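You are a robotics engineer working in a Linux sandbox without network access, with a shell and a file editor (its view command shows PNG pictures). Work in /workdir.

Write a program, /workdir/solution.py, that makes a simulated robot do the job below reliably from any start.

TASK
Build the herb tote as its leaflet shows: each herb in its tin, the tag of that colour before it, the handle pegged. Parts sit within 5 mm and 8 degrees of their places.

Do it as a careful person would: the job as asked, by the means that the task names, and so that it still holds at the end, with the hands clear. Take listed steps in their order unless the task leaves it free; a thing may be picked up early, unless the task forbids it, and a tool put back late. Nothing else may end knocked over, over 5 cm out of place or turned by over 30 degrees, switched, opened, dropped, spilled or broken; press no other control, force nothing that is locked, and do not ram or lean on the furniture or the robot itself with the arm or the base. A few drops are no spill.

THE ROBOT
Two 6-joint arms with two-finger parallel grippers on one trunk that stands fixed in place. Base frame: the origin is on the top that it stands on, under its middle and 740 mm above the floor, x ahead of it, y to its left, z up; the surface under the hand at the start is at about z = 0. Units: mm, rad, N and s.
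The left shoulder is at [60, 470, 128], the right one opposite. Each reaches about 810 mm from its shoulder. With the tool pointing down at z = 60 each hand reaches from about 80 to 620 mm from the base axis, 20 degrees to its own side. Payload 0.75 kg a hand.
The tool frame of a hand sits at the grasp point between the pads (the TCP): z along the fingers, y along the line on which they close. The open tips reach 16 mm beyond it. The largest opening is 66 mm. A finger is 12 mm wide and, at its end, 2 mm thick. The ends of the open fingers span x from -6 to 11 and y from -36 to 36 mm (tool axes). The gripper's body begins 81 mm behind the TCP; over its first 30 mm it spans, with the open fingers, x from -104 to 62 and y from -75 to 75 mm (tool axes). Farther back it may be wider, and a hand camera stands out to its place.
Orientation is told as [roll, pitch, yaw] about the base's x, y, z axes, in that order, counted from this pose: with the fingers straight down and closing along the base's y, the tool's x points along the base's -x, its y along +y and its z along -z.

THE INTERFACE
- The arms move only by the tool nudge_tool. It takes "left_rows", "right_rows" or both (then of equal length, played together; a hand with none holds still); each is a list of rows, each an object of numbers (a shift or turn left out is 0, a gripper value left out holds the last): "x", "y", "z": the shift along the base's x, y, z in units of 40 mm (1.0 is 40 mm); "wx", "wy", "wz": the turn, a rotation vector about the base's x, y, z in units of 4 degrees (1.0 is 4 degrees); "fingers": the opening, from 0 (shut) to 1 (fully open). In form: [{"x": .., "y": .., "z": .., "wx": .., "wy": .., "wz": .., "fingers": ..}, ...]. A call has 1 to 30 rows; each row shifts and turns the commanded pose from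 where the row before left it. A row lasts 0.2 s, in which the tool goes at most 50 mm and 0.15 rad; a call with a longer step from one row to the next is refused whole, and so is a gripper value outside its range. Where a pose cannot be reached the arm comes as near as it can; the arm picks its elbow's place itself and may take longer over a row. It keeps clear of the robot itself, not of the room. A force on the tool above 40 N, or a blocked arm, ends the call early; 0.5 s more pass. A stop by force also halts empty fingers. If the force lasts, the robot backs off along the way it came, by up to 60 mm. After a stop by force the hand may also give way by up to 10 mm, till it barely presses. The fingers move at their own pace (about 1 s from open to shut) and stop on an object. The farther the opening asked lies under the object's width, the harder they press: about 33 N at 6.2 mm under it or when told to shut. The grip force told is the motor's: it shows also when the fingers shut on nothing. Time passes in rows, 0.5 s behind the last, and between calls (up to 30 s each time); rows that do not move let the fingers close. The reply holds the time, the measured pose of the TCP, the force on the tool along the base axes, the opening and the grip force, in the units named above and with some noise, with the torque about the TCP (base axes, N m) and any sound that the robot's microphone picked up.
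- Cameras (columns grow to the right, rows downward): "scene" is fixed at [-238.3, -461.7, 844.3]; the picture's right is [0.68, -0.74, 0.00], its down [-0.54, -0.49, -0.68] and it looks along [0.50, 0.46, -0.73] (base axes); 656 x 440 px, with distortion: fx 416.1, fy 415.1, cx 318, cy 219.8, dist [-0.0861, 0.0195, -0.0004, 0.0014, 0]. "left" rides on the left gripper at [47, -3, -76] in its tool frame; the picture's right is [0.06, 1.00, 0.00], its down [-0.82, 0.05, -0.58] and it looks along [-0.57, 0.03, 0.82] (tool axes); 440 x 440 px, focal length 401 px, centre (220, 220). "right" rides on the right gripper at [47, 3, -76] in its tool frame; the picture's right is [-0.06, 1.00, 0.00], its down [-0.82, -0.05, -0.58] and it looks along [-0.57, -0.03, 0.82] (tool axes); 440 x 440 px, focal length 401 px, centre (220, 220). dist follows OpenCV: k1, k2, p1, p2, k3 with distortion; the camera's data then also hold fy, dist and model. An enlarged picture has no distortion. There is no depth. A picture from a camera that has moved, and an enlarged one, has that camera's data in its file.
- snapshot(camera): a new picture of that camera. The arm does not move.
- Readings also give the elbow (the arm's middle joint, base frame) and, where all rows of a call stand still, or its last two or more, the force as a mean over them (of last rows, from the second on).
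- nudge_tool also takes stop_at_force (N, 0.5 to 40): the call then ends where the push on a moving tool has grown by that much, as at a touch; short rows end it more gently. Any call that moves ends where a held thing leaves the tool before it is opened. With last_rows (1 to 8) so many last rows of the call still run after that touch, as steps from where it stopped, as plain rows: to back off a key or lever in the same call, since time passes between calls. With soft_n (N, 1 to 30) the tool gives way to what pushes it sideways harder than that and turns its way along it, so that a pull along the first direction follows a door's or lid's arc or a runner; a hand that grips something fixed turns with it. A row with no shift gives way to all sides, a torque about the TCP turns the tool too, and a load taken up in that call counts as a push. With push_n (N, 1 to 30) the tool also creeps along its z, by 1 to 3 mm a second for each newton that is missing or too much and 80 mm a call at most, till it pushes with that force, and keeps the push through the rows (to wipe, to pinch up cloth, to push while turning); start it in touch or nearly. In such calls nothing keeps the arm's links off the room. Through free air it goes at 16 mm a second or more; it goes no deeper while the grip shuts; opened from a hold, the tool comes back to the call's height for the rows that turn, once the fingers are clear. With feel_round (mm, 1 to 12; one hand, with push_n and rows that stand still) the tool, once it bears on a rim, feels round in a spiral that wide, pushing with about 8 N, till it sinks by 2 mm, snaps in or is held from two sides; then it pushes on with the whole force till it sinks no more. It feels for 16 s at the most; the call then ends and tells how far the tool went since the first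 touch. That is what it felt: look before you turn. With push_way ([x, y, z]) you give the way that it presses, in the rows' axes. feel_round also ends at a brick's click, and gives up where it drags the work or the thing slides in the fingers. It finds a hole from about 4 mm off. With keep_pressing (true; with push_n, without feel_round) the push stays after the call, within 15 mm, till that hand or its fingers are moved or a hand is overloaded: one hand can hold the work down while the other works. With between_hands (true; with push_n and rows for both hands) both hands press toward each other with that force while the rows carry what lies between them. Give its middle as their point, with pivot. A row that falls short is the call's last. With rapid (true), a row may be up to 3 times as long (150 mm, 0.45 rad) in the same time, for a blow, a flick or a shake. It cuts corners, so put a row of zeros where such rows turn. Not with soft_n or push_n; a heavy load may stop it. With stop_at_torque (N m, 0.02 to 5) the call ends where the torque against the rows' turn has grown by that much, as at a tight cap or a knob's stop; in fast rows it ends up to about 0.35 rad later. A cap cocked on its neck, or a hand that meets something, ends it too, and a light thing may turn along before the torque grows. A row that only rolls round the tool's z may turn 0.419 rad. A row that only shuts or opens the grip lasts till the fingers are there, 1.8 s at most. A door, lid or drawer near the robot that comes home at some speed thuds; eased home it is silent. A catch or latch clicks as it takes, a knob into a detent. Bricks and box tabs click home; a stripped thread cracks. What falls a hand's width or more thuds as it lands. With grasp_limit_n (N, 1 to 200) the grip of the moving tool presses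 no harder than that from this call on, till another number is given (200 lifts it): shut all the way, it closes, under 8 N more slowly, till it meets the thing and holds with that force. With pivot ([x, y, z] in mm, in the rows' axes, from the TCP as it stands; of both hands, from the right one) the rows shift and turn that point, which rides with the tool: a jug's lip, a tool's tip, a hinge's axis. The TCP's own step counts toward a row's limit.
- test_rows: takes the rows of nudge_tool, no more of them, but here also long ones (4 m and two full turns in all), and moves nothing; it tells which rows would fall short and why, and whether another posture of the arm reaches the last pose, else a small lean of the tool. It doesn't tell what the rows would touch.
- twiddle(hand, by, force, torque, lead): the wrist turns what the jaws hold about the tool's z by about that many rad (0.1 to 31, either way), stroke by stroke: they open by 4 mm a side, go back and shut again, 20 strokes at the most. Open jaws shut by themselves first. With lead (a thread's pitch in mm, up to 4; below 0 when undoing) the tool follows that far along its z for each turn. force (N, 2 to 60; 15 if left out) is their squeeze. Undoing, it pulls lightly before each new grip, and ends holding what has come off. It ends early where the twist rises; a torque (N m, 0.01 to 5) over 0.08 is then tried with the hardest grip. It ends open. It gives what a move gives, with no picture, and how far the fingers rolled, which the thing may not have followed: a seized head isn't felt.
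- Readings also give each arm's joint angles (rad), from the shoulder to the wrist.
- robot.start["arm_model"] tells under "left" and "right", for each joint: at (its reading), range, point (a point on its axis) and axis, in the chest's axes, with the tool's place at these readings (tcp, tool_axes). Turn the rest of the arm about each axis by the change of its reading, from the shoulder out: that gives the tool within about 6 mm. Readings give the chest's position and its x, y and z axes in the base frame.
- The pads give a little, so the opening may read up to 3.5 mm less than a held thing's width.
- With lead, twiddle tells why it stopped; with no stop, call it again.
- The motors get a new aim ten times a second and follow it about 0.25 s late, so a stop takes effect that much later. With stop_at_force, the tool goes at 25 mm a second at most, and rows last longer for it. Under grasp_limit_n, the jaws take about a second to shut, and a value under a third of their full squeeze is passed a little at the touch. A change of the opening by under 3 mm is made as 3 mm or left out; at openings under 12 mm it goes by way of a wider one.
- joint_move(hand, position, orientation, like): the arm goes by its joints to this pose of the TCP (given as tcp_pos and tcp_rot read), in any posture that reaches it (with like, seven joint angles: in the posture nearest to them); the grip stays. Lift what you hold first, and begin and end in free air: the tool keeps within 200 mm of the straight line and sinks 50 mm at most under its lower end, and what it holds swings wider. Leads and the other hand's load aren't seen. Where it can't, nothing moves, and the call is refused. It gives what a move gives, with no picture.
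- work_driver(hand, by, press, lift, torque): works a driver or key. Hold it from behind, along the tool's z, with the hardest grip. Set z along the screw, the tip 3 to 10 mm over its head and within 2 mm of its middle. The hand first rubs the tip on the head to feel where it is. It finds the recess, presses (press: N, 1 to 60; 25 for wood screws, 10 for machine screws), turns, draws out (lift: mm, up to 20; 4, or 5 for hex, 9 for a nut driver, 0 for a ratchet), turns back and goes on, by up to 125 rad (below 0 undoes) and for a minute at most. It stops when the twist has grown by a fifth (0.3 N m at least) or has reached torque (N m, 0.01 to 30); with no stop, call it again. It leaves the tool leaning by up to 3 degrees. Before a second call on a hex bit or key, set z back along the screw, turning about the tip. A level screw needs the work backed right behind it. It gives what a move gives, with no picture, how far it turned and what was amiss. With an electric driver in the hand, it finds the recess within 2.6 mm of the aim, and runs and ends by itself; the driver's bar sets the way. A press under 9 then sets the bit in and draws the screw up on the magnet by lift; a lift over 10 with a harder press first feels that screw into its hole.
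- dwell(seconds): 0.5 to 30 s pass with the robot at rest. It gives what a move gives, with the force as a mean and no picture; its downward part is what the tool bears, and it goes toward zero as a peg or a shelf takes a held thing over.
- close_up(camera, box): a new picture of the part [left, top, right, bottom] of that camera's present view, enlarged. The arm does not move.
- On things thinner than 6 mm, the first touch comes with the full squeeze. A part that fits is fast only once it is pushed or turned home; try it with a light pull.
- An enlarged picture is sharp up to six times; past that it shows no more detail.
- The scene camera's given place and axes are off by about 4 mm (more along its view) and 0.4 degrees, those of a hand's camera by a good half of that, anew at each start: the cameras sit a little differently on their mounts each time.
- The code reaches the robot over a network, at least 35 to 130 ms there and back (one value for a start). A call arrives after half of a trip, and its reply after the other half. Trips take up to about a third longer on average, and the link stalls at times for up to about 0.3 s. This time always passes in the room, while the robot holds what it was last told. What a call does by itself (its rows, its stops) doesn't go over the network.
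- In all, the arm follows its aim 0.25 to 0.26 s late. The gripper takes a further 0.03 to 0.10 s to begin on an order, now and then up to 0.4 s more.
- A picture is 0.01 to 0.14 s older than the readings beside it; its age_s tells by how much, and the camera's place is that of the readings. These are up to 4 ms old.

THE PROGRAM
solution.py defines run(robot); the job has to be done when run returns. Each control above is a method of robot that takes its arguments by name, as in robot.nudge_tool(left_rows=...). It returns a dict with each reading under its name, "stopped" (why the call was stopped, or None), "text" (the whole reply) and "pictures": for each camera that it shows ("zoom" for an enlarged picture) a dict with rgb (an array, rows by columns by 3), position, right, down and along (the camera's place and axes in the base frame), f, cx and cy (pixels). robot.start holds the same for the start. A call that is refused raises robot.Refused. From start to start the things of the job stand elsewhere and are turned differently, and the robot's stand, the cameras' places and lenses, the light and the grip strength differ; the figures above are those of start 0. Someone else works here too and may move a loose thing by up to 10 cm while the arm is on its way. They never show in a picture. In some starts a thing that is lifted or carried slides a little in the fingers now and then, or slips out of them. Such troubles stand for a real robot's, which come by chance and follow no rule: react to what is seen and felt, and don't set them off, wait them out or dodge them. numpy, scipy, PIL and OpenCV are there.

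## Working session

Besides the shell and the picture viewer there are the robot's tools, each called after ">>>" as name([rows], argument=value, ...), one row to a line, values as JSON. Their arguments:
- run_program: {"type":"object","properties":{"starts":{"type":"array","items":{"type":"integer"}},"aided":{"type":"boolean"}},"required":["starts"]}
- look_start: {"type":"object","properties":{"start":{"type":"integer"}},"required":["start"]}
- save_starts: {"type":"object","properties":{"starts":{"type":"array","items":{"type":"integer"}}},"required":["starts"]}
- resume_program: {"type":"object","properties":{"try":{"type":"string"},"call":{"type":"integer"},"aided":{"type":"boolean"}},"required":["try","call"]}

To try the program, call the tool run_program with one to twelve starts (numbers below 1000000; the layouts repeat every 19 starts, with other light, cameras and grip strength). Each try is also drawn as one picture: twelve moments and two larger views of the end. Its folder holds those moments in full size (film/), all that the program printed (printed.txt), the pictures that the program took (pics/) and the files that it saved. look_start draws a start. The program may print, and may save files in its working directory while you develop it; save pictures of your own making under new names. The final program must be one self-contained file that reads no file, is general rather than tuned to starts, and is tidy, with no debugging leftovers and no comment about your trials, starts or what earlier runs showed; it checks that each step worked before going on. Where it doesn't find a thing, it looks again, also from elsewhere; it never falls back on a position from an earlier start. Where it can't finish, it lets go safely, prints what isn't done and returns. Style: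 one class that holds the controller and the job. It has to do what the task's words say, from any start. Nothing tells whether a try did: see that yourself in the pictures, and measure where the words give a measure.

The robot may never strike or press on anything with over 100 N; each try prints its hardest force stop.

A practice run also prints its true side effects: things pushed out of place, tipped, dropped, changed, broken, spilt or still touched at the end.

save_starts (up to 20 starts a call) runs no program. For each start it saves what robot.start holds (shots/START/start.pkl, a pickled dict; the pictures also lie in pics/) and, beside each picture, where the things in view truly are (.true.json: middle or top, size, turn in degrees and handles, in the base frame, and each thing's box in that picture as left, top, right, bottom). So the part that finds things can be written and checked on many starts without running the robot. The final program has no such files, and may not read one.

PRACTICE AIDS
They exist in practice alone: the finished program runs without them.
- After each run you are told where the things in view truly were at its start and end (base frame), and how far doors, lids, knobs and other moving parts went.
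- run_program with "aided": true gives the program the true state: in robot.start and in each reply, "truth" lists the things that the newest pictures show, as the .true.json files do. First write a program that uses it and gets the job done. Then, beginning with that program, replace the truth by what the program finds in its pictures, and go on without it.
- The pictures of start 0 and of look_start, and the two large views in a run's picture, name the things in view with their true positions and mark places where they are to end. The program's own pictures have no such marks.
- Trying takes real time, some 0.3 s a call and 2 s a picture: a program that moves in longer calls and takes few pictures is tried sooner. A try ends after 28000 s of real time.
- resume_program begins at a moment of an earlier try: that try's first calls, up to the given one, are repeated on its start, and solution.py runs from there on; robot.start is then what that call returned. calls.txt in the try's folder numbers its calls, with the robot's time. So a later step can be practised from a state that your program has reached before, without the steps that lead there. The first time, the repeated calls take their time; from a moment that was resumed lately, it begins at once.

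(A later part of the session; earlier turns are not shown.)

```bash
cd /workdir; cat src/55_track.py src/70_job.py
```

```text
    # ---------------------------------------------------------------- keeping track of the parts

    def glance(self, points):
        """Pictures of some points by all the cameras that face them as they stand."""
        return [view for view in (self.look_at(camera, points) for camera in self.mount) if view]

    def visit(self, hand, q, points):
        """The picture, if any, that an empty hand gets of some points from a posture."""
        if not self.travel(hand, q):
            return []
        self.set_fingers(hand, FULL_OPENING)
        return [view for view in [self.look_at(hand, points)] if view]

    def free_hands(self, spot):
        return sorted((hand for hand in HANDS if hand not in self.held), key=lambda hand: -SIDE[hand] * spot[1])

    def surroundings(self, name, spots):
        corners = apply(self.where(name), self.parts[name].shape.corners)
        corners = corners[np.linalg.norm(corners - spots[:, None], axis=-1).min(0) < 240]
        return np.vstack([corners] + [spot + box(*[(-40, 40)] * 3) for spot in spots])

    def insight(self, view, names, worlds, spots):
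        """How firmly a view fixes a part, or the first against the others, at each spot: inverse covariances."""
        firm = []
        for name, world in zip(names, worlds):
            points, _, across = self.edges_seen(self.parts[name].shape, self.where(name), view, world)
            weight = 1 / (1 + ((points - spots[:, None]) ** 2).sum(-1) / 45 ** 2)
            firm.append(np.einsum("sn,na,nb->sab", weight, across, across) + 1e-3 * np.eye(3))
        doubt = np.linalg.inv(firm[0]) + (np.linalg.inv(sum(firm[1:])) if firm[1:] else 0)
        return np.linalg.inv(doubt + 0.3 ** 2 * np.eye(3))

    def observe(self, names, spots, error, loose=0 * Z):
        """Pictures from as many places as it takes to measure a part, or one against others, with so small an error."""
        region, squash = self.surroundings(names[0], spots), np.eye(3) - 0.7 * np.outer(loose, loose)
        centre, near = (region.min(0) + region.max(0)) / 2, np.clip(1.15 * np.linalg.norm(np.ptp(region, axis=0)), 180, 400)

        def doubt(known):
            return np.sqrt(np.linalg.eigvalsh(squash @ np.linalg.inv(known) @ squash).mean(0) @ (0.15, 0.15, 0.9))

        def gain(view):
            return self.insight(view, names, [self.blockers(view, [name]) for name in names], spots)

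        views = self.glance(region)
        known = sum(map(gain, views), np.tile(np.eye(3) / 9, (len(spots), 1, 1)))
        for hand in self.free_hands(centre):
            if doubt(known) < error:
                break
            postures, lens = self.vantages(hand, centre, near, near + 170)[:36], self.view_of(hand, self.lens[hand])
            worlds = [self.obstacles(hand, [name]) for name in names]
            gains = [self.insight(Record(**{**vars(lens), "pose": eye}), names, worlds, spots)
                     for eye in self.tool(hand, postures) @ self.mount[hand]]
            for _ in range(min(3, len(gains))):
                costs = [doubt(known + more) for more in gains] + 3e-5 * np.abs(postures - self.joints(hand)) @ SWING
                best = np.argmin(costs)
                if doubt(known) < error or doubt(known + gains[best]) > 0.95 * doubt(known):
                    break
                gains[best] = 0
                for view in self.visit(hand, postures[best], region):
                    views.append(view)
                    known = known + gain(view)
            if len(self.held) < 1 and doubt(known) > 2 * error:
                self.rest(hand)
            else:
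                break
        return views

    def tote_edges(self):
        """The floor's edges with those of the slats and tags, which tell better how far it has slid along itself."""
        edges = [SHAPES["floor"].edges]
        for name in set(SLATS + TAGS).intersection(self.built):
            frame, own = inverse(self.where("floor")) @ self.where(name), self.parts[name].shape.edges
            own = own[np.abs(own[:, 3]) < 0.5]
            edges.append(np.c_[apply(frame, own[:, :3]), own[:, 3:] @ frame[:3, :3].T])
        return np.vstack(edges)

    def tracked(self, name, leeway=1.0):
        """A part as a body to be fitted, with the doubt that goes with how it is held or rests."""
        hand, model = self.holder_of(name), self.parts[name].shape
        size = model.size.max()
        if hand:
            tool, lever = self.tool(hand), np.linalg.norm((self.load(hand) - PADS)[:, ::2], axis=1).max()
            tilt = min(0.07, 3 / size + 0.005)
            body = self.body(name, self.where(name), np.array([2, 1.2, 2]), [tilt, min(0.15, 6 / lever), tilt])
            body.pivot, body.doubt = apply(tool, PADS), np.kron(np.eye(2), tool[:3, :3]) @ body.doubt
        elif name in BOARDS and name in self.built:
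            body = self.body(name, self.where(name), 1.2, 0.008)
            body.pivot, hinge = body.pose[:3, 3], body.pose[:3, 1]
            body.doubt[3:, 3:] += 0.028 * np.outer(hinge, hinge)
        else:
            tilt = 2.5 / size if name != "floor" else 0.003
            body = self.body(name, self.where(name), 1.5, np.array([tilt, tilt, 2.5 / size]))
        if name == "handle" or hand and name in SLATS:
            body.doubt[:3, :3] += 3 * np.outer(body.pose[:3, 0], body.pose[:3, 0])
        if name == "floor" and (self.holder_of("handle") or "handle" in self.built):
            body.doubt[:3, :3] += 4 * np.outer(body.pose[:3, 0], body.pose[:3, 0])
            body.model = Record(**{**vars(model), "edges": self.tote_edges()})
        body.doubt *= leeway
        return body

    def note(self, frames):
        """Takes the measured poses of parts for true. What is built moves with its base."""
        moves = {name: frame @ inverse(self.where(name)) for name, frame in frames.items()}
        for name, place in PLACES.items():
            base = place.base[0] if len(place.base) == 1 else "floor"
            if name in self.built and name not in moves and base in moves:
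                moves[name] = moves[base]
                self.parts[name].pose = moves[base] @ self.parts[name].pose
        for name, frame in frames.items():
            self.parts[name].pose, hand = frame, self.holder_of(name)
            if hand:
                self.held[hand].grip = inverse(self.tool(hand)) @ frame

    def colour_cover(self, names, moves, views):
        """For each of many moves of some parts: how much of them the pictures would then show in their colours."""
        covers = []
        for view, name in itertools.product(views, names):
            model = self.parts[name].shape
            pixels = self.project(view, apply(moves @ self.where(name), model.core[:12 + 100 // len(names)]))
            signs = np.maximum(self.shows(view, model.colours), np.float32(0.4) * self.shows(view, ["black"]))
            covers.append(cv2.remap(signs, np.float32(pixels), None, cv2.INTER_NEAREST, borderValue=0.4).mean(1))
        return np.mean(covers, 0)

    def drifts(self, names, plane, spread, views):
        """The few unlike moves of some parts within a plane, if any, that put them better on their colours."""
        scale = np.array([1, 1, 0.7 * self.parts[names[0]].shape.size.max()])
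        steps = spread * self.random.normal(size=(4000, 3)) * np.linspace(0, 2, 4000)[:, None]
        for shake in (5, 2, 0):
            moves = plane @ pose(steps * (1, 1, 0), about(Z, steps[:, 2])) @ inverse(plane)
            cover = self.colour_cover(names, moves, views) - 0.002 * ((steps / spread) ** 2).sum(1)
            order = np.argsort(-cover)[:300]
            alike = np.linalg.norm((steps[order, None] - steps[order]) * scale, axis=-1) < 9
            order = order[~np.tril(alike, -1).any(1)][:8]
            better = order[(cover[order] > cover[0] + 0.004) & (np.linalg.norm(steps[order] * scale, axis=1) > 6)]
            steps = np.repeat(np.vstack([0 * Z, steps[order]]), 100, 0)
            steps[1:] += shake / scale * self.random.normal(size=steps[1:].shape)
        return moves[better[:4]]

    def follow_tote(self, views):
        """Looks whether the tote as a whole was moved on the table, and notes where to. Tells whether it was."""
        def trial(move):
            self.note({"floor": move @ start})
            bodies = [self.tracked(name, 1.7) for name in names if name in ("floor", *BOARDS, *TINS)]
            self.fit(bodies, views)
            return Record(pose=bodies[0].pose, merit=sum(body.seen * (body.support - 0.35) for body in bodies))

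        names, start = ["floor"] + self.built, self.where("floor")
        best = max(map(trial, self.drifts(names, start, (35, 35, 0.15), views)), key=lambda each: each.merit, default=None)
        shifted = (best is not None and corner_shift(SHAPES["floor"], best.pose, start) > 6
                   and best.merit > 1.25 * max(trial(np.eye(4)).merit, 0) + 15)
        self.note({"floor": best.pose if shifted else start})
        return shifted

    def rivals(self, body, foremost):
        """Other poses that a fitted part is apt to be in: slid lengthwise, in its seat, or caught above that."""
        name, frames = body.name, []
        if name == "handle" or name in SLATS and foremost:
            far = 30 if self.holder_of(name) and body.support < 0.6 else 12
            frames += list(body.pose @ pose(np.outer(range(-far, far + 1, 6), X)))
        if name in BOARDS + ("floor",) and self.holder_of("handle") and body.support < 0.55:
            frames += list(body.pose @ pose(np.outer(range(-20, 21, 5), X)))
        if name in SLATS + TAGS and name in self.built and body.support < 0.6:
            for left, right in itertools.product(LEDGES if name in SLATS else (0,), repeat=2):
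                frames.append(self.seat(name) @ pose((left + right) / 2 * Z, about(Y, (left - right) / (2 * SLOT_X))))
        return frames

    def measure(self, names, views):
        """Updates the poses of parts from pictures. Tells, for those that they bear out, how well they do.

        A part that fits poorly is sought farther off.
        """
        def merit(body):
            prior = self.tracked(body.name)
            step = step_between(pose(prior.pivot), body.pose @ inverse(prior.pose) @ pose(prior.pivot))
            return body.seen * (body.support - 0.3) - 12 * np.log1p(np.sum(np.linalg.solve(prior.doubt, step) ** 2) / 5)

        def refitted(name, frame, leeway):
            body = self.tracked(name, leeway)
            body.pose = frame
            self.fit([body], result.views)
            return body

        for again in (False, True):
            bodies = [self.tracked(name) for name in dict.fromkeys(names)]
            result, changed = self.fit(bodies, views), False
            doubtful = [body for body in bodies if body.name in ["floor"] + self.built and body.support < 0.56 < body.seen]
            if again or not doubtful or not self.follow_tote(result.views):
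                break
        for k, body in enumerate(bodies if result else ()):
            if body.seen > 12:
                start, hand = self.where(body.name), self.holder_of(body.name)
                for leeway in (2, 3.5):
                    if bodies[k].support < 0.58:
                        bodies[k] = max(bodies[k], refitted(body.name, start, leeway), key=merit)
                if hand and bodies[k].support < 0.55:
                    pads = self.tool(hand) @ pose(PADS, about(X, np.pi / 2))
                    for move in self.drifts([body.name], pads, (12, 12, 0.25), views):
                        bodies[k] = max(bodies[k], refitted(body.name, move @ start, 1.3), key=merit)
                rivals = [refitted(body.name, frame, 0.8) for frame in self.rivals(bodies[k], k == 0)]
                rival = max([bodies[k]] + rivals, key=merit)
                if corner_shift(body.model, rival.pose, bodies[k].pose) > 3.5:
                    bodies[k] = rival
            changed |= corner_shift(body.model, bodies[k].pose, body.pose) > 1
            bodies[k].doubt = body.doubt / 2
        if changed:
            self.fit(bodies, views)
        good = [body for body in bodies if body.support > 0.42 and body.seen > max(12, len(body.model.edges) / 11)]
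        self.note({body.name: body.pose for body in good})
        return {body.name: body.support for body in good}

    def colour_shares(self, name, views):
        """How much of a part shows its colour in pictures: where it should be, and a little aside in each direction."""
        model, shown = self.parts[name].shape, []
        points = apply(self.where(name), model.core) + 14 * unit(box(*[(0, -1, 1)] * 3))[:, None]
        for view in views:
            pixels = self.project(view, points).round().astype(int)
            seen = ((pixels >= 0) & (pixels < view.size)).all((0, 2))
            seen[seen] = ~hidden(self.blockers(view, [name]), view.pose[:3, 3], points[0, seen], -2)
            shown.append(self.shows(view, model.colours)[pixels[:, seen, 1], pixels[:, seen, 0]])
        shown = np.hstack(shown)
        return shown.mean(1) if shown.shape[1] > 15 else None

    def colour_fits(self, name, views):
        shares = self.colour_shares(name, views)
        return shares is None or shares[0] > max(0.4, 0.7 * shares.max())

    def look_round(self, centre, radius, count):
        """Pictures of a patch of the table, from sides as unlike as can be."""
        region, near = centre + box((-radius, radius), (-radius, radius), (-20, 20)), np.clip(2.6 * radius, 180, 400)
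        views, ways = [view for view in [self.look_at("scene", region)] if view], [-Z]
        for hand in self.free_hands(centre):
            if len(ways) <= count:
                self.rest(OTHER[hand])
                postures, world = self.vantages(hand, centre, near, near + 110), self.obstacles(hand)
                eyes = (self.tool(hand, postures) @ self.mount[hand])[:, :3, 3]
                clear = [not hidden(world, eye, centre[None] + 45 * unit(eye - centre))[0] for eye in eyes]
                sides = unit(eyes - centre)
                fitness = np.where(clear & (sides[:, 2] > 0.4), 0.5 * sides[:, 2], -9) if len(eyes) else np.zeros(0)
                while len(ways) <= count and (fitness > 0).any():
                    best = np.argmax(fitness + np.linalg.norm(sides[:, None] - ways, axis=-1).min(1))
                    fitness[best], fresh = -9, self.visit(hand, postures[best], region)
                    views, ways = views + fresh, ways + [sides[best]] * len(fresh)
        return views

    def find(self, name, views, centre=None, radius=0, anyhow=False):
        """Searches pictures for a part: resting on the table, round a spot or all over, or else lying anyhow."""
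        area = (TABLE_LOW, TABLE_HIGH) if centre is None else (centre[:2] - radius, centre[:2] + radius)
        found = [(self.search(name, views, area), 0.04), (anyhow and self.rummage(name, views), 0.1)]
        found = [body for body, least in found if body and body.support > 0.46 and body.merit > least]
        if found:
            body = max(found, key=lambda body: body.support)
            self.parts.setdefault(name, Record(shape=body.model, pose=body.pose))
            self.fallen.pop(name, None)
            turned = name == "floor" and body.pose[:3, 0] @ self.where(name)[:3, 0] < 0
            self.note({name: body.pose @ pose(rotation=TWO_WAYS[int(turned)])})
        return bool(found)

    def middle(self, name):
        return apply(self.where(name), self.parts[name].shape.middle)

    def key_spots(self, name):
        return apply(self.where(name), PEG_HOLES) if name == "handle" else self.middle(name)[None]

    def confirm(self, name, anyhow=False):
        """Takes a close look at a loose part. Tells whether it is about where it was thought to be."""
        centre = self.middle(name)
        if name in TAGS and (anyhow or centre[2] < 60):
            views = self.look_round(centre, 40, 4)
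            if self.find(name, views, centre, 20, anyhow):
                return True
        else:
            views = self.observe([name], self.key_spots(name), 0.45)
        return self.measure([name], views).get(name, 0) > (SURE if name in SLATS + TAGS else 0)

    def review(self, centre, views):
        """Measures the loose things round a spot again, and takes the parts among them that are gone for fallen."""
        for name in [name for name in self.parts if name not in self.built + ["floor"] and not self.holder_of(name)]:
            near = np.linalg.norm((self.middle(name) - centre)[:2]) < 200
            if near and not self.measure([name], views) and name in PLACES and not self.colour_fits(name, views):
                self.lose(name)

    def lose(self, name):
        """Takes a part for fallen. Till it is found, the arms keep clear of where it would be had it dropped straight."""
        lowest = apply(self.where(name), self.parts[name].shape.corners)[:, 2].min()
        self.fallen[name] = pose(min(20 - lowest, 0) * Z) @ self.where(name)
        del self.parts[name]

    def last_spot(self, name):
        """The spot just above the table at which a part was last known to be, if any."""
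        frame = self.where(name) if name in self.parts else self.fallen.get(name)
        return None if frame is None else apply(frame, SHAPES[kind_of(name)].middle) * [1, 1, 0] + 20 * Z

    def locate(self, name):
        """Makes sure where a loose part lies now, and searches ever wider if it is gone."""
        if name in self.parts and self.confirm(name):
            return
        centre = self.last_spot(name)
        views = [] if centre is None else self.look_round(centre, 130 + SHAPES[kind_of(name)].size.max() / 4, 6)
        if views and name not in self.parts:
            self.review(centre, views)
        if not (views and self.find(name, views, centre, 140, name != "floor")):
            views += self.table_pictures(40)
            require(self.find(name, views, anyhow=name != "floor"), "it was not found")
        for other in list(self.fallen):
            self.find(other, views, self.last_spot(other), 140, True)
        self.confirm(name, True)

    # ---------------------------------------------------------------- the job

    def take_stock(self):
        """Calibrates on the leaflet, then finds the parts and what else stands on the table."""
        self.rise()
        leaflet = self.leaflet_pictures()
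        if not self.calibrate(leaflet):
            leaflet += self.leaflet_pictures()
            require(self.calibrate(leaflet), "the leaflet was not found")
        views = self.table_pictures()
        self.learn_light(leaflet, views)
        if not self.find("floor", views):
            views += self.table_pictures(40)
            require(self.find("floor", views), "the tote's floor was not found")
        self.level(views)
        for again in (False, True):
            if again and not set(PLACES) <= set(self.parts):
                views += self.table_pictures(40)
            for name in [name for name in SEARCH_ORDER if name not in self.parts]:
                carried = {"stand": "board", "rack": "slat"}.get(name)
                spots = [self.middle(other) for other in self.parts if kind_of(other) == carried]
                self.find(name, views, np.mean(spots, 0) if spots else None, 50, again and name in PLACES)
        self.room = OUTSKIRTS + [self.leaflet, self.wall]
        self.room += self.strangers(views)

    def align(self, name):
        """Of the poses in which a part looks the same, takes the one that is nearest to its seat."""
        frames = self.where(name) @ PLACES[name].turns
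        self.note({name: frames[np.linalg.norm(step_between(frames, self.seat(name))[:, 3:], axis=1).argmin()]})

    def misfit(self, name):
        """How far a part is from its place: the shift of its middle, and its turn."""
        self.align(name)
        model, away = self.parts[name].shape, inverse(self.seat(name)) @ self.where(name)
        turn = np.arccos(min(1, away[2, 2])) if len(model.outline) else np.linalg.norm(spin_of(away[:3, :3]))
        return np.linalg.norm(apply(away, model.middle) - model.middle), turn

    def fits(self, name):
        shift, turn = self.misfit(name)
        return shift < 3.8 and turn < 0.1 and (name != "handle" or self.peg_room() > 0.6)

    def is_home(self, name):
        names = [name, *PLACES[name].base]
        views = self.observe(names[name in HERBS:], self.key_spots(name), 0.5)
        if name in HERBS:
            return names[1] in self.measure(names[1:] + ["floor"], views) and self.fits(name) and self.colour_fits(name, views)
        return self.measure(names + ["floor"], views).get(name, 0) > SURE and self.fits(name)

    def in_the_way(self, name):
        """The loose tags and pegs that lie on a part or where it belongs."""
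        corners = self.parts[name].shape.corners
        outline = convex(box(*np.c_[corners.min(0), corners.max(0)]))
        world = gather([(None, frame, outline) for frame in (self.where(name), self.seat(name))])
        return [other for other in TAGS + PEGS if other in self.parts and other not in self.built + [name]
                and gaps(world, apply(self.where(other), self.parts[other].shape.dots), 0) < 1]

    def clear_away(self, name):
        self.locate(name)
        self.set_aside(name)

    def install(self, name):
        """One try at getting a part into its place, from wherever it is."""
        if "place was lost" in self.troubles.pop(name, ""):
            self.locate("floor")
        if not self.holder_of(name):
            self.locate(name)
            for other in self.in_the_way(name) if name not in TAGS + PEGS else ():
                self.attempt(self.clear_away, other)
                self.empty_hands()
        if self.holder_of(name) or not self.fits(name):
            if name == "handle" and not self.holder_of(name) and self.is_threaded():
                self.even_out()
            else:
                self.put(name, self.fetch(name))
        self.built.append(name)
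        require(self.stays(name), "it did not come to rest in its place")

    def stays(self, name):
        """Looks whether a part that counts as built is in its place. If not, it no longer counts."""
        if not self.is_home(name):
            self.built.remove(name)
        return name in self.built

    def attempt(self, action, name):
        """Tells whether an action on a part went through, and notes the trouble if not."""
        try:
            action(name)
            return True
        except self.mishaps as trouble:
            self.troubles[name] = str(trouble)
            return False

    def empty_hands(self):
        """Sets down what the hands hold: on a free patch or, failing that, right where they are."""
        for hand in HANDS:
            if hand in self.held and not self.attempt(self.set_aside, self.held[hand].name):
                for holder in list(self.held):
                    self.advance(holder, pose(-400 * Z) @ self.tool(holder), -Z)
                    self.let_go(holder)

    def do_step(self, names):
        """Installs the parts of one step of the leaflet, giving each several turns. Tells whether all are in."""
        for name in names * 5:
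            if name not in self.built and set(PLACES[name].base) <= {"floor", *self.built}:
                if name == PEGS[0] and PEGS[1] not in self.built and set(PEGS) <= set(self.parts):
                    self.pair_up(PEGS)
                if not self.attempt(self.install, name) and (self.holder_of(name) or name not in self.parts):
                    self.attempt(self.install, name)
                self.empty_hands()
                if name in PEGS and not self.stays("handle"):
                    self.troubles["handle"] = "it has shifted"
        return all(name in self.built for name in names)

    def build(self):
        """Follows the leaflet, checks the parts that a later step may have knocked off, and tells what is not done."""
        try:
            self.take_stock()
            if all(self.do_step(names) for names in STEPS):
                self.do_step([name for name in TAGS + PEGS if not self.stays(name)])
            for hand in HANDS:
                self.rest(hand)
        except self.mishaps as trouble:
            print(f"The work was stopped: {trouble}.")
        for name in PLACES:
            if name not in self.built:
                print(f"Not in its place: {name} ({self.troubles.get(name, 'an earlier step is not done')}).")


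def run(robot):
    ToteBuilder(robot).build()
```

```bash
cd /workdir; cat src/19_places.py src/18_grasps.py src/20_arm.py
```

```text
# -------------------------------------------------------------------- the leaflet

def stage(spots, mouths, end, hover, back=Z, start=np.eye(4), board=None):
    """A straight push, against the direction `back`, of a part whose spots have to fit into openings.

    Distances count from the pose `start`: the part waits at `hover`, meets an opening at each mouth and stops at `end`.
    An opening in an end board gives way, as that board can lean.
    """
    return Record(spots=np.array(spots, float), mouths=mouths, end=end, hover=hover, back=back, start=start, board=board)


def way_in(stages, cost=0.0):
    moves = [each.start @ pose(distance * each.back) for each in stages
             for distance in (each.hover, each.mouths[0], (each.mouths[0] + each.end) / 2, each.end)]
    return Record(stages=stages, moves=np.array([pose(35 * Z) @ moves[0]] + moves), cost=cost)


def lowering(spots, mouths, drops):
    """The ways of a part that goes straight down and may be let go at any of these heights."""
    return [way_in([stage(spots, mouths, drop, mouths[0] + HOVER)], 0.15 * (drop - drops[0])) for drop in drops]


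def threading(end):
    """The handle goes slanted over one board into the other's hole, is levelled, and is drawn back into the first."""
    hole = pose((end * SLOT_X, 0, 1.25))
    slanted = hole @ pose(rotation=about(Y, end * SLANT)) @ pose(-end * SLOT_X * X)
    return way_in([stage([end * 182 * X], (38.5,), -50, 50, -end * X, slanted, BOARDS[end > 0]),
                   stage([-end * 182 * X, end * 100 * X], (38.5,), 0, 50, end * X, pose(1.25 * Z), BOARDS[end < 0])])


def fitting(base, at, play, turns, ways, feature=(0, 0, 0)):
    """Where a part belongs: at a spot of its base, or midway between the same feature of two bases.

    It has so much play there, and looks the same after any of the turns.
    """
    return Record(base=base, at=np.array(at, float), play=play, turns=pose(rotation=turns), ways=ways,
                  feature=np.array(feature, float))


SLANT, STROKES = 0.125, (9, -9, 8, -7, 4, -2, 0)  # how the handle is tilted to thread it, and worked to centre it
LEDGES = (0, 12, 20.5)  # the heights above its seat at which an end of a slat can come to rest
PEG_HOLES = np.outer((-PEG_X, PEG_X), X)
ONE_WAY, TWO_WAYS, ANY_WAY = (about(Z, np.arange(count) * 2 * np.pi / count) for count in (1, 2, 24))
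BOARDS, SLATS, PEGS = ((kind + " 1", kind + " 2") for kind in ("board", "slat", "peg"))
TINS, TAGS = (tuple(colour + kind for colour in COLOURS) for kind in (" tin", " tag"))
STEPS = (("holder",), BOARDS, TINS, HERBS, SLATS, TAGS, ("handle", PEGS[0], "handle", PEGS[1]))
PLACES = {"holder": fitting(("floor",), DECK * Z, 1, TWO_WAYS, lowering(box((-120, 120), (-41, 41), (0,)), (22,), (0, 3)))}
for name, x in zip(BOARDS, (-SLOT_X, SLOT_X)):
    PLACES[name] = fitting(("floor",), (x, 0, DECK), 0.5, TWO_WAYS, lowering([-25 * Y, 25 * Y], (22,), (0,)))
for name, x in zip(TINS, TIN_X):
    PLACES[name] = fitting(("holder",), x * X, 1.5, ANY_WAY, lowering([0 * Z], (16,), (0, 6)))
for name, tin in zip(HERBS, TINS):
    PLACES[name] = fitting((tin,), 4 * Z, 1.5, ANY_WAY, lowering([0 * Z], (76,), (20, 26, 34, 44)))
for name, y in zip(SLATS, (SLAT_Y, -SLAT_Y)):
    PLACES[name] = fitting(BOARDS, -12 * Z, 0.5, TWO_WAYS,
                           lowering([(x, 0, 8) for x in (-SLOT_X, SLOT_X)], (32.5, 20.5), (0, 8, 14)), (0, y, NOTCH_Z))
for name, x in zip(TAGS, TIN_X):
    PLACES[name] = fitting(("slat 2",), (x, -5.25, 32.2), 1.2, ONE_WAY, lowering([(0, 5, -10)], (21, 13), (0, 5)))
PLACES["handle"] = fitting(BOARDS, -1.25 * Z, 0.8, np.vstack([TWO_WAYS, TWO_WAYS @ about(X, np.pi)]),
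                           [threading(-1), threading(1)], HOLE_Z * Z)
for name, x in zip(PEGS, (-PEG_X, PEG_X)):
    PLACES[name] = fitting(("handle",), (x, 0, -15), 0.6, ANY_WAY, lowering([0 * Z], (22,), (0, 5, 10, 14)))
SEARCH_ORDER = BOARDS + SLATS + ("holder", "handle", "stand", "rack", "rail") + TINS + HERBS + TAGS + PEGS


# -------------------------------------------------------------------- the ways to hold a part

def pinch(points, axis, width, bite, cost=0.0, round_one=False):
    """Tool poses, in a part's frame, that close along an axis on these points, the tips `bite` beyond them."""
    side = np.cross(axis, Z if axis[2] == 0 else X)
    turns = about(axis, np.radians(np.arange(0, 360, 15 if round_one else 10))) @ np.c_[side, axis, np.cross(side, axis)]
    turns = about(Z, np.radians(np.arange(0, 360, 15)))[:, None] @ turns if round_one else [turns, turns * [-1, -1, 1]]
    tools = np.vstack([pose(point, np.reshape(turns, (-1, 3, 3))) @ pose((-2.5, 0, bite - TIP)) for point in points])
    return Record(tool=tools, width=np.full(len(tools), float(width)), cost=np.full(len(tools), cost))


def skewed(frame, skew):
    """A part's pose, rolled about its length and raised enough for the lower finger to stay off the table."""
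    return pose(16 * abs(skew) * Z) @ frame @ pose(rotation=about(X, skew))


def hand_balls(opening, load=None):
    """The gripper, and the dots of what it carries, as balls in the tool's frame."""
    fingers = FINGER_DOTS + opening / 2 * Y
    dots = np.vstack([fingers, fingers * [1, -1, 1]] + ([] if load is None else [load]))
    return np.vstack([np.c_[dots, np.zeros(len(dots))], HAND_BALLS + [0, 0, 0, 2]])


def hand_solids(tool, opening):
    fingers = [tool @ pose(side * min(opening, FULL_OPENING) / 2 * Y, np.diag([1, side, 1])) for side in (1, -1)]
    return ([(None, tool, solid) for link, solid in ARM_SOLIDS if link == 5]
            + [(None, finger, solid) for finger in fingers for solid in FINGER])


def hand_gaps(world, tools, openings, enough=12.0):
    """The least distance of the gripper from a world, for each tool pose with its opening."""
    result = np.zeros(len(tools))
    for opening in np.unique(openings):
        balls, chosen = hand_balls(min(opening, FULL_OPENING)), openings == opening
        result[chosen] = gaps(world, apply(tools[chosen], balls[:, :3]), balls[:, 3], enough)
    return result


@functools.cache
def grasps_of(kind):
    """All grasps of a part that the gripper can take without touching it elsewhere.

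    On their way the fingers have to clear a span, over a depth: more than the width where leaves are in between.
    """
    grasps = joined(PINCHES[kind.split()[-1]])
    grasps.span = np.maximum(grasps.width, 50.0 * (kind in HERBS))
    grasps.depth = np.full(len(grasps.width), 50.0 * (kind in HERBS))
    for back, wider, least in ((0, 1, -1), (0, 10, 1.5), (3, 10, 1.5), (8, 10, 1.5), (20, 10, 1.5), (STANDOFF, 66, 4)):
        gap = hand_gaps(SHAPES[kind].bulk, grasps.tool @ pose(-back * Z), grasps.span + wider, 5)
        grasps = chosen_rows(grasps, gap > least)
    return grasps


STANDOFF, RETREAT, LIFT, HOVER, SAGGING = 55.0, 45.0, 40.0, 14.0, 14.0
PLAYS, RELEASE = (16.0, 8.0), 6.0  # how much wider than a part the fingers open to take it, and to let it go
LEAVES_GIVE, GRAZE = 4.0, 3.0  # how far a potted herb yields to a hand that brushes it, and anything to a bold one
SKEW = 0.2  # the handle rolls into line with fingers that come at it so much askew
HANDOVER, SETBACK, STOPOVER, LONG_LEVER = 4.0, 5.0, 10.0, 15.0  # costs, against those of postures and narrow gaps
PINCHES = {
    "holder": [pinch([8 * Z], X, 8.8, 5), pinch([(x, 0, 8) for x in (-64, 64)], X, 8.8, 5, 3)],
    "board": [pinch([211 * Z], X, 12, 7, 0.5), pinch([165 * Z], X, 12, 12), pinch([120 * Z], X, 12, 8, 0.5),
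              pinch([202 * Z], Y, 42, 9, 1), pinch([202 * Z], Y, 42, 3.5, 4), pinch([160 * Z], Y, 48.2, 3.5, 4),
              pinch([120 * Z], Y, 57.4, 3.5, 4), pinch([12 * Z, (0, -46, 38), (0, 46, 38)], X, 12, 7, 4)],
    "tin": [pinch([68 * Z, 50 * Z], Y, 52, 9, round_one=True), pinch([25 * Z], Y, 52, 9, 1, True)],
    "slat": [pinch([(x, 0, 30)], Y, 8, bite, abs(x) / 20 + (11 - bite) / 2.2) for x in (-64, -8, 0, 8, 64) for bite in (4, 7, 11)]
            + [pinch([(x, 0, 17)], Z, 34, 2, 4 + abs(x) / 50) for x in (-165, -120, -70, 0, 70, 120, 165)]
            + [pinch([(x, 0, 4) for x in (-120, 0, 120)] + box((-166, -120, 120, 166), (0,), (27,)).tolist(), Y, 8, 7, 7)],
    "handle": [pinch([(x, 0, 0)], axis, width, 6 - (abs(x) > 100), abs(x) / 30)
               for x in (-176, -125, -70, -35, 0, 35, 70, 125, 176) for axis, width in ((Y, 18), (Z, 14))],
    "peg": [pinch([33 * Z], Y, 14, 6, round_one=True), pinch([34.5 * Z], Y, 14, 4, 1, True), pinch([26 * Z], Y, 14, 5, 1, True),
            pinch([12 * Z], Y, 6.9, 5, 2, True), pinch([30 * Z], Y, 14, 2.5, 6, True)],
    "tag": [pinch([(0, -1.5, z) for z in (-12, 0, 12)], X, 44, 6), pinch([(0, -1.5, 13.5), (0, -1.5, -14)], Y, 3, 4.5, 1),
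            pinch([(x, -1.5, z) for x in (-17, 17) for z in (-8, 11)], Y, 3, 4, 2),
            pinch([(x, -1.5, 0) for x in (-13, 0, 13)], Z, 38, 6, 0.5), pinch([(0, 11, -2)], X, 24, 5, 1)]}
PINCHES.update(dict.fromkeys(HERBS, [pinch([67 * Z], Y, 43.5, 7, round_one=True), pinch([56 * Z], Y, 43, 8, 0.5, True),
                                     pinch([28 * Z], Y, 41, 8, 1, True)]))
GRIP = {"tin": 20, **dict.fromkeys(HERBS, 13)}  # the squeeze in N for what is soft
class ToteBuilder:
    """The controller and the job."""

    def __init__(self, robot):
        self.robot, self.mishaps = robot, (RuntimeError, ValueError, LookupError, robot.Refused)
        self.random = np.random.default_rng(0)
        self.offset = {hand: np.zeros(6) for hand in HANDS}
        self.shift = {hand: np.zeros(3) for hand in HANDS}
        self.shoulder = dict(SHOULDER)
        self.told, self.read, self.width, self.aim = {}, {}, {}, {}
        self.take_readings(robot.start)
        self.way = {hand: np.zeros(6) for hand in HANDS}
        for hand in HANDS:
            self.aim[hand] = self.read[hand] + self.lead(hand, self.read[hand], np.zeros(6))
        self.parts, self.held, self.fallen, self.troubles, self.room, self.built = {}, {}, {}, {}, [], []
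        self.setbacks = {hand: [] for hand in HANDS}
        self.bold = False
        self.given_mount = {"scene": np.eye(4)}
        for hand in HANDS:
            self.given_mount[hand] = inverse(self.tool(hand)) @ self.given_pose(robot.start["pictures"][hand])
        self.mount = dict(self.given_mount)
        self.lens = {camera: robot.start["pictures"][camera] for camera in self.mount}

    # ---------------------------------------------------------------- kinematics

    def links(self, hand, q):
        """The frames of turret, upper arm, forearm, wrist fork, wrist and tool."""
        shifts = (self.shoulder[hand], 0 * Z, UPPER_ARM, FOREARM * Z, 0 * Z, HAND_LENGTH * Z)
        frames = []
        for index, (shift, axis) in enumerate(zip(shifts, (Z, Y, Y, Z, Y, Z))):
            joint = pose(shift, about(axis, q[..., index]))
            frames.append(frames[-1] @ joint if frames else joint)
        return frames

    def tool(self, hand, q=None):
        return self.links(hand, self.joints(hand) if q is None else q)[-1]

    def motors(self, hand, told):
        return self.solve(hand, pose(self.shift[hand] + self.shoulder[hand] - SHOULDER[hand]) @ told)

    def joints(self, hand):
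        return self.read[hand] + self.offset[hand]

    def solve(self, hand, tool):
        """The joint angles for tool poses; a pose beyond reach gives a stretched arm."""
        wrist = tool[..., :3, 3] - HAND_LENGTH * tool[..., :3, 2] - self.shoulder[hand]
        upper, crook = np.linalg.norm(UPPER_ARM), np.arctan2(UPPER_ARM[0], UPPER_ARM[2])
        cosine = ((wrist ** 2).sum(-1) - upper ** 2 - FOREARM ** 2) / (2 * upper * FOREARM)
        bend = np.arccos(np.clip(cosine, -1, 1))
        turret = np.arctan2(wrist[..., 1], wrist[..., 0])
        lean = np.arctan2(np.hypot(wrist[..., 0], wrist[..., 1]), wrist[..., 2])
        lean = lean - np.arctan2(FOREARM * np.sin(bend), upper + FOREARM * np.cos(bend))
        rest = about(Y, -lean - bend) @ about(Z, -turret) @ tool[..., :3, :3]
        return np.stack([turret, lean - crook, bend + crook,
                         np.arctan2(rest[..., 1, 2], rest[..., 0, 2]),
                         np.arccos(np.clip(rest[..., 2, 2], -1, 1)),
                         np.arctan2(rest[..., 2, 1], -rest[..., 2, 0])], -1)

    def leeway(self, hand, q):
        """How far the joints are from their nearest limit, or the wrist from the turret's axis; negative beyond it."""
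        read, lean = q - self.offset[hand], q[..., 1]
        outreach = UPPER_ARM[0] * np.cos(lean) + UPPER_ARM[2] * np.sin(lean) + FOREARM * np.sin(lean + q[..., 2])
        return np.minimum(np.minimum(read - JOINT_LOW, JOINT_HIGH - read).min(-1), (outreach - 80) / 400)

    def jacobian(self, hand, q, point):
        frames = self.links(hand, q)
        axes = np.array([frame[:3, k] for frame, k in zip(frames, (2, 1, 1, 2, 1, 2))])
        origins = np.array([frame[:3, 3] for frame in frames])
        return np.hstack([np.cross(axes, point - origins), axes]).T

    def lead(self, hand, q, way):
        """By how much the aim has to lead the joints while they move that way."""
        frames = self.links(hand, q)
        elbow, wrist, tool = frames[2][..., :3, 3], frames[3][..., :3, 3], frames[5]
        masses = ((0.8, 0.3 * SHOULDER[hand] + 0.7 * elbow, 1), (0.32, 0.67 * elbow + 0.33 * wrist, 2),
                  (0.41, 0.2 * elbow + 0.8 * wrist, 3),
                  (0.9, wrist + 85 * tool[..., :3, 2] - 12 * tool[..., :3, 0], 5))
        load = np.zeros(q.shape)
        for joint, (frame, k) in enumerate(zip(frames, (2, 1, 1, 2, 1, 2))):
            moment = sum(mass * (at - frame[..., :3, 3]) for mass, at, last in masses if last >= joint)
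            load[..., joint] = 9.81e-3 * (moment[..., 0] * frame[..., 1, k] - moment[..., 1] * frame[..., 0, k])
        return SAG * load + way * (PLAY + PLAY_GAIN * np.abs(load))

    # ---------------------------------------------------------------- motion

    def call(self, name, **arguments):
        reply = getattr(self.robot, name)(**arguments)
        if "left_tcp_pos" in reply:
            self.take_readings(reply)
        return reply

    def take_readings(self, reply):
        for hand in HANDS:
            turn = Rotation.from_euler("xyz", reply[hand + "_tcp_rot"]).as_matrix() @ np.diag([-1, 1, -1])
            self.told[hand] = pose(reply[hand + "_tcp_pos"], turn)
            self.read[hand] = self.motors(hand, self.told[hand])
            self.width[hand] = reply[hand + "_gripper_width"]

    def send(self, hand, aims):
        """Plays a list of joint aims as rows. Tells whether all of them ran."""
        start = self.aim[hand]
        chain = [start]
        for aim in aims:
            step = step_between(*self.tool(hand, np.array([chain[-1], aim])))
            count = int(max(np.linalg.norm(step[:3]) / 46, np.linalg.norm(step[3:]) / 0.14)) + 1
            chain += list(np.linspace(chain[-1], aim, count + 1)[1:])
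        tools = self.tool(hand, np.array(chain))
        steps = step_between(tools[:-1], tools[1:]) / np.repeat([40, np.radians(4)], 3)
        rows = [dict(zip(("x", "y", "z", "wx", "wy", "wz"), step.tolist())) for step in steps]
        for first in range(0, len(rows), 30):
            reply = self.call("nudge_tool", **{hand + "_rows": rows[first:first + 30]})
            if reply["stopped"] or "reach" in reply["text"]:
                self.aim[hand] = self.read[hand].copy()
                return False
        self.aim[hand] = chain[-1]
        return True

    def follow(self, hand, path, pace=36.0, learn=0.6):
        """Moves along joint waypoints, at most `pace` mm a row, making up for sag and friction."""
        points = np.vstack([self.joints(hand), path])
        steps = np.diff(points, axis=0)
        lengths = np.abs(steps) @ SWING
        lengths = np.maximum(lengths, 260 * np.abs(steps).max(1)) / pace
        marks = np.r_[0, np.cumsum(lengths + 1e-9)]
        count = int(np.ceil(marks[-1] * 1.2))
        share = np.arange(1, count + 1) / count
        along = marks[-1] * (share - 0.06 * np.sin(2 * np.pi * share))
        wanted = np.stack([np.interp(along, marks, points[:, j]) for j in range(6)], 1) - self.offset[hand]
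        leads = [self.lead(hand, wanted, way) for way in (-1, 1)]
        at, aim, way, driven, aims = self.read[hand], self.aim[hand], self.way[hand], np.zeros(6, bool), []
        for q, down, up in zip(wanted, *leads):
            moving = np.abs(q - at) > 1.5e-4
            way, at = np.where(moving, np.sign(q - at), way), np.where(moving, q, at)
            aim, driven = np.where(moving, q + np.where(way > 0, up, down), aim), driven | moving
            aims.append(aim)
        if not self.send(hand, aims + aims[-1:]):
            for holder in list(self.held):
                self.check_hold(holder)
            return False
        self.way[hand] = way
        now = self.read[hand]
        self.aim[hand] = aim + learn * driven * (now + self.lead(hand, now, way) - aim)
        return True

    def settle(self, hand, goal, points, within=0.6, tries=6, loose=0 * Z):
        """Brings points of the tool to where they are at a goal pose, moving only joints worth their friction."""
        point, squash = apply(goal, points.mean(0)), np.eye(3) - 0.85 * np.outer(loose, loose)
        levers = np.vstack([squash @ np.c_[np.eye(3), -skew(arm)] for arm in apply(goal, points) - point])
        weight = np.linalg.cholesky(levers.T @ levers / len(points) + np.diag(np.repeat([0, 200], 3))).T
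        for attempt in range(tries + 1):
            q = self.joints(hand)
            error = weight @ step_between(self.tool(hand) @ pose(points.mean(0)), goal @ pose(points.mean(0)))
            if np.linalg.norm(error) < within or attempt == tries or (attempt > 1 and np.linalg.norm(error) > 5):
                break
            jacobian = weight @ self.jacobian(hand, q, point)
            reach = np.linalg.norm(jacobian, axis=0)
            best, change = error @ error, None
            for chosen in map(np.array, itertools.product((False, True), repeat=6)):
                used = jacobian * chosen
                step = np.linalg.solve(used.T @ used + np.eye(6), used.T @ error)
                doubt = chosen * reach * np.where(step * self.way[hand] > 0, 1.0e-3, 1.4e-3)
                cost = np.sum((used @ step - error) ** 2) + doubt @ doubt
                if cost < best - 1e-9:
                    best, change = cost, step
            if change is None or not self.follow(hand, [q + change]):
                break
        return np.linalg.norm(error)

    def line(self, hand, start, end, spacing=8.0):
        """Joint waypoints along the straight way between two tool poses."""
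        step = step_between(start, end)
        count = int(max(np.linalg.norm(step[:3]), 150 * np.linalg.norm(step[3:])) / spacing) + 1
        return self.solve(hand, moved(start, np.arange(1, count + 1)[:, None] / count * step))

    def glide(self, hand, goal, pace=14.0, learn=0.6):
        """Goes straight to a tool pose. The other hand makes way if it is empty."""
        path, other = self.line(hand, self.tool(hand), goal), gather(self.arm_solids(OTHER[hand]))
        if self.clearance(hand, path, other, hand_balls(self.width[hand], self.load(hand))).min() < 14:
            self.rest(OTHER[hand])
        return self.follow(hand, path, pace, learn)

    def set_fingers(self, hand, opening, squeeze=200):
        """Opens or shuts a hand; with that many newtons at most."""
        if abs(min(opening, FULL_OPENING) - self.width[hand]) > 2:
            rows = [{"fingers": float(min(opening / FULL_OPENING, 1))}, {}, {}]
            self.call("nudge_tool", **{hand + "_rows": rows}, grasp_limit_n=squeeze)

    def relax(self, hand):
        """Takes the strain out of the joints, so that the arm neither presses nor springs away."""
        self.send(hand, [self.read[hand] + self.lead(hand, self.read[hand], np.zeros(6))] * 2)
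```

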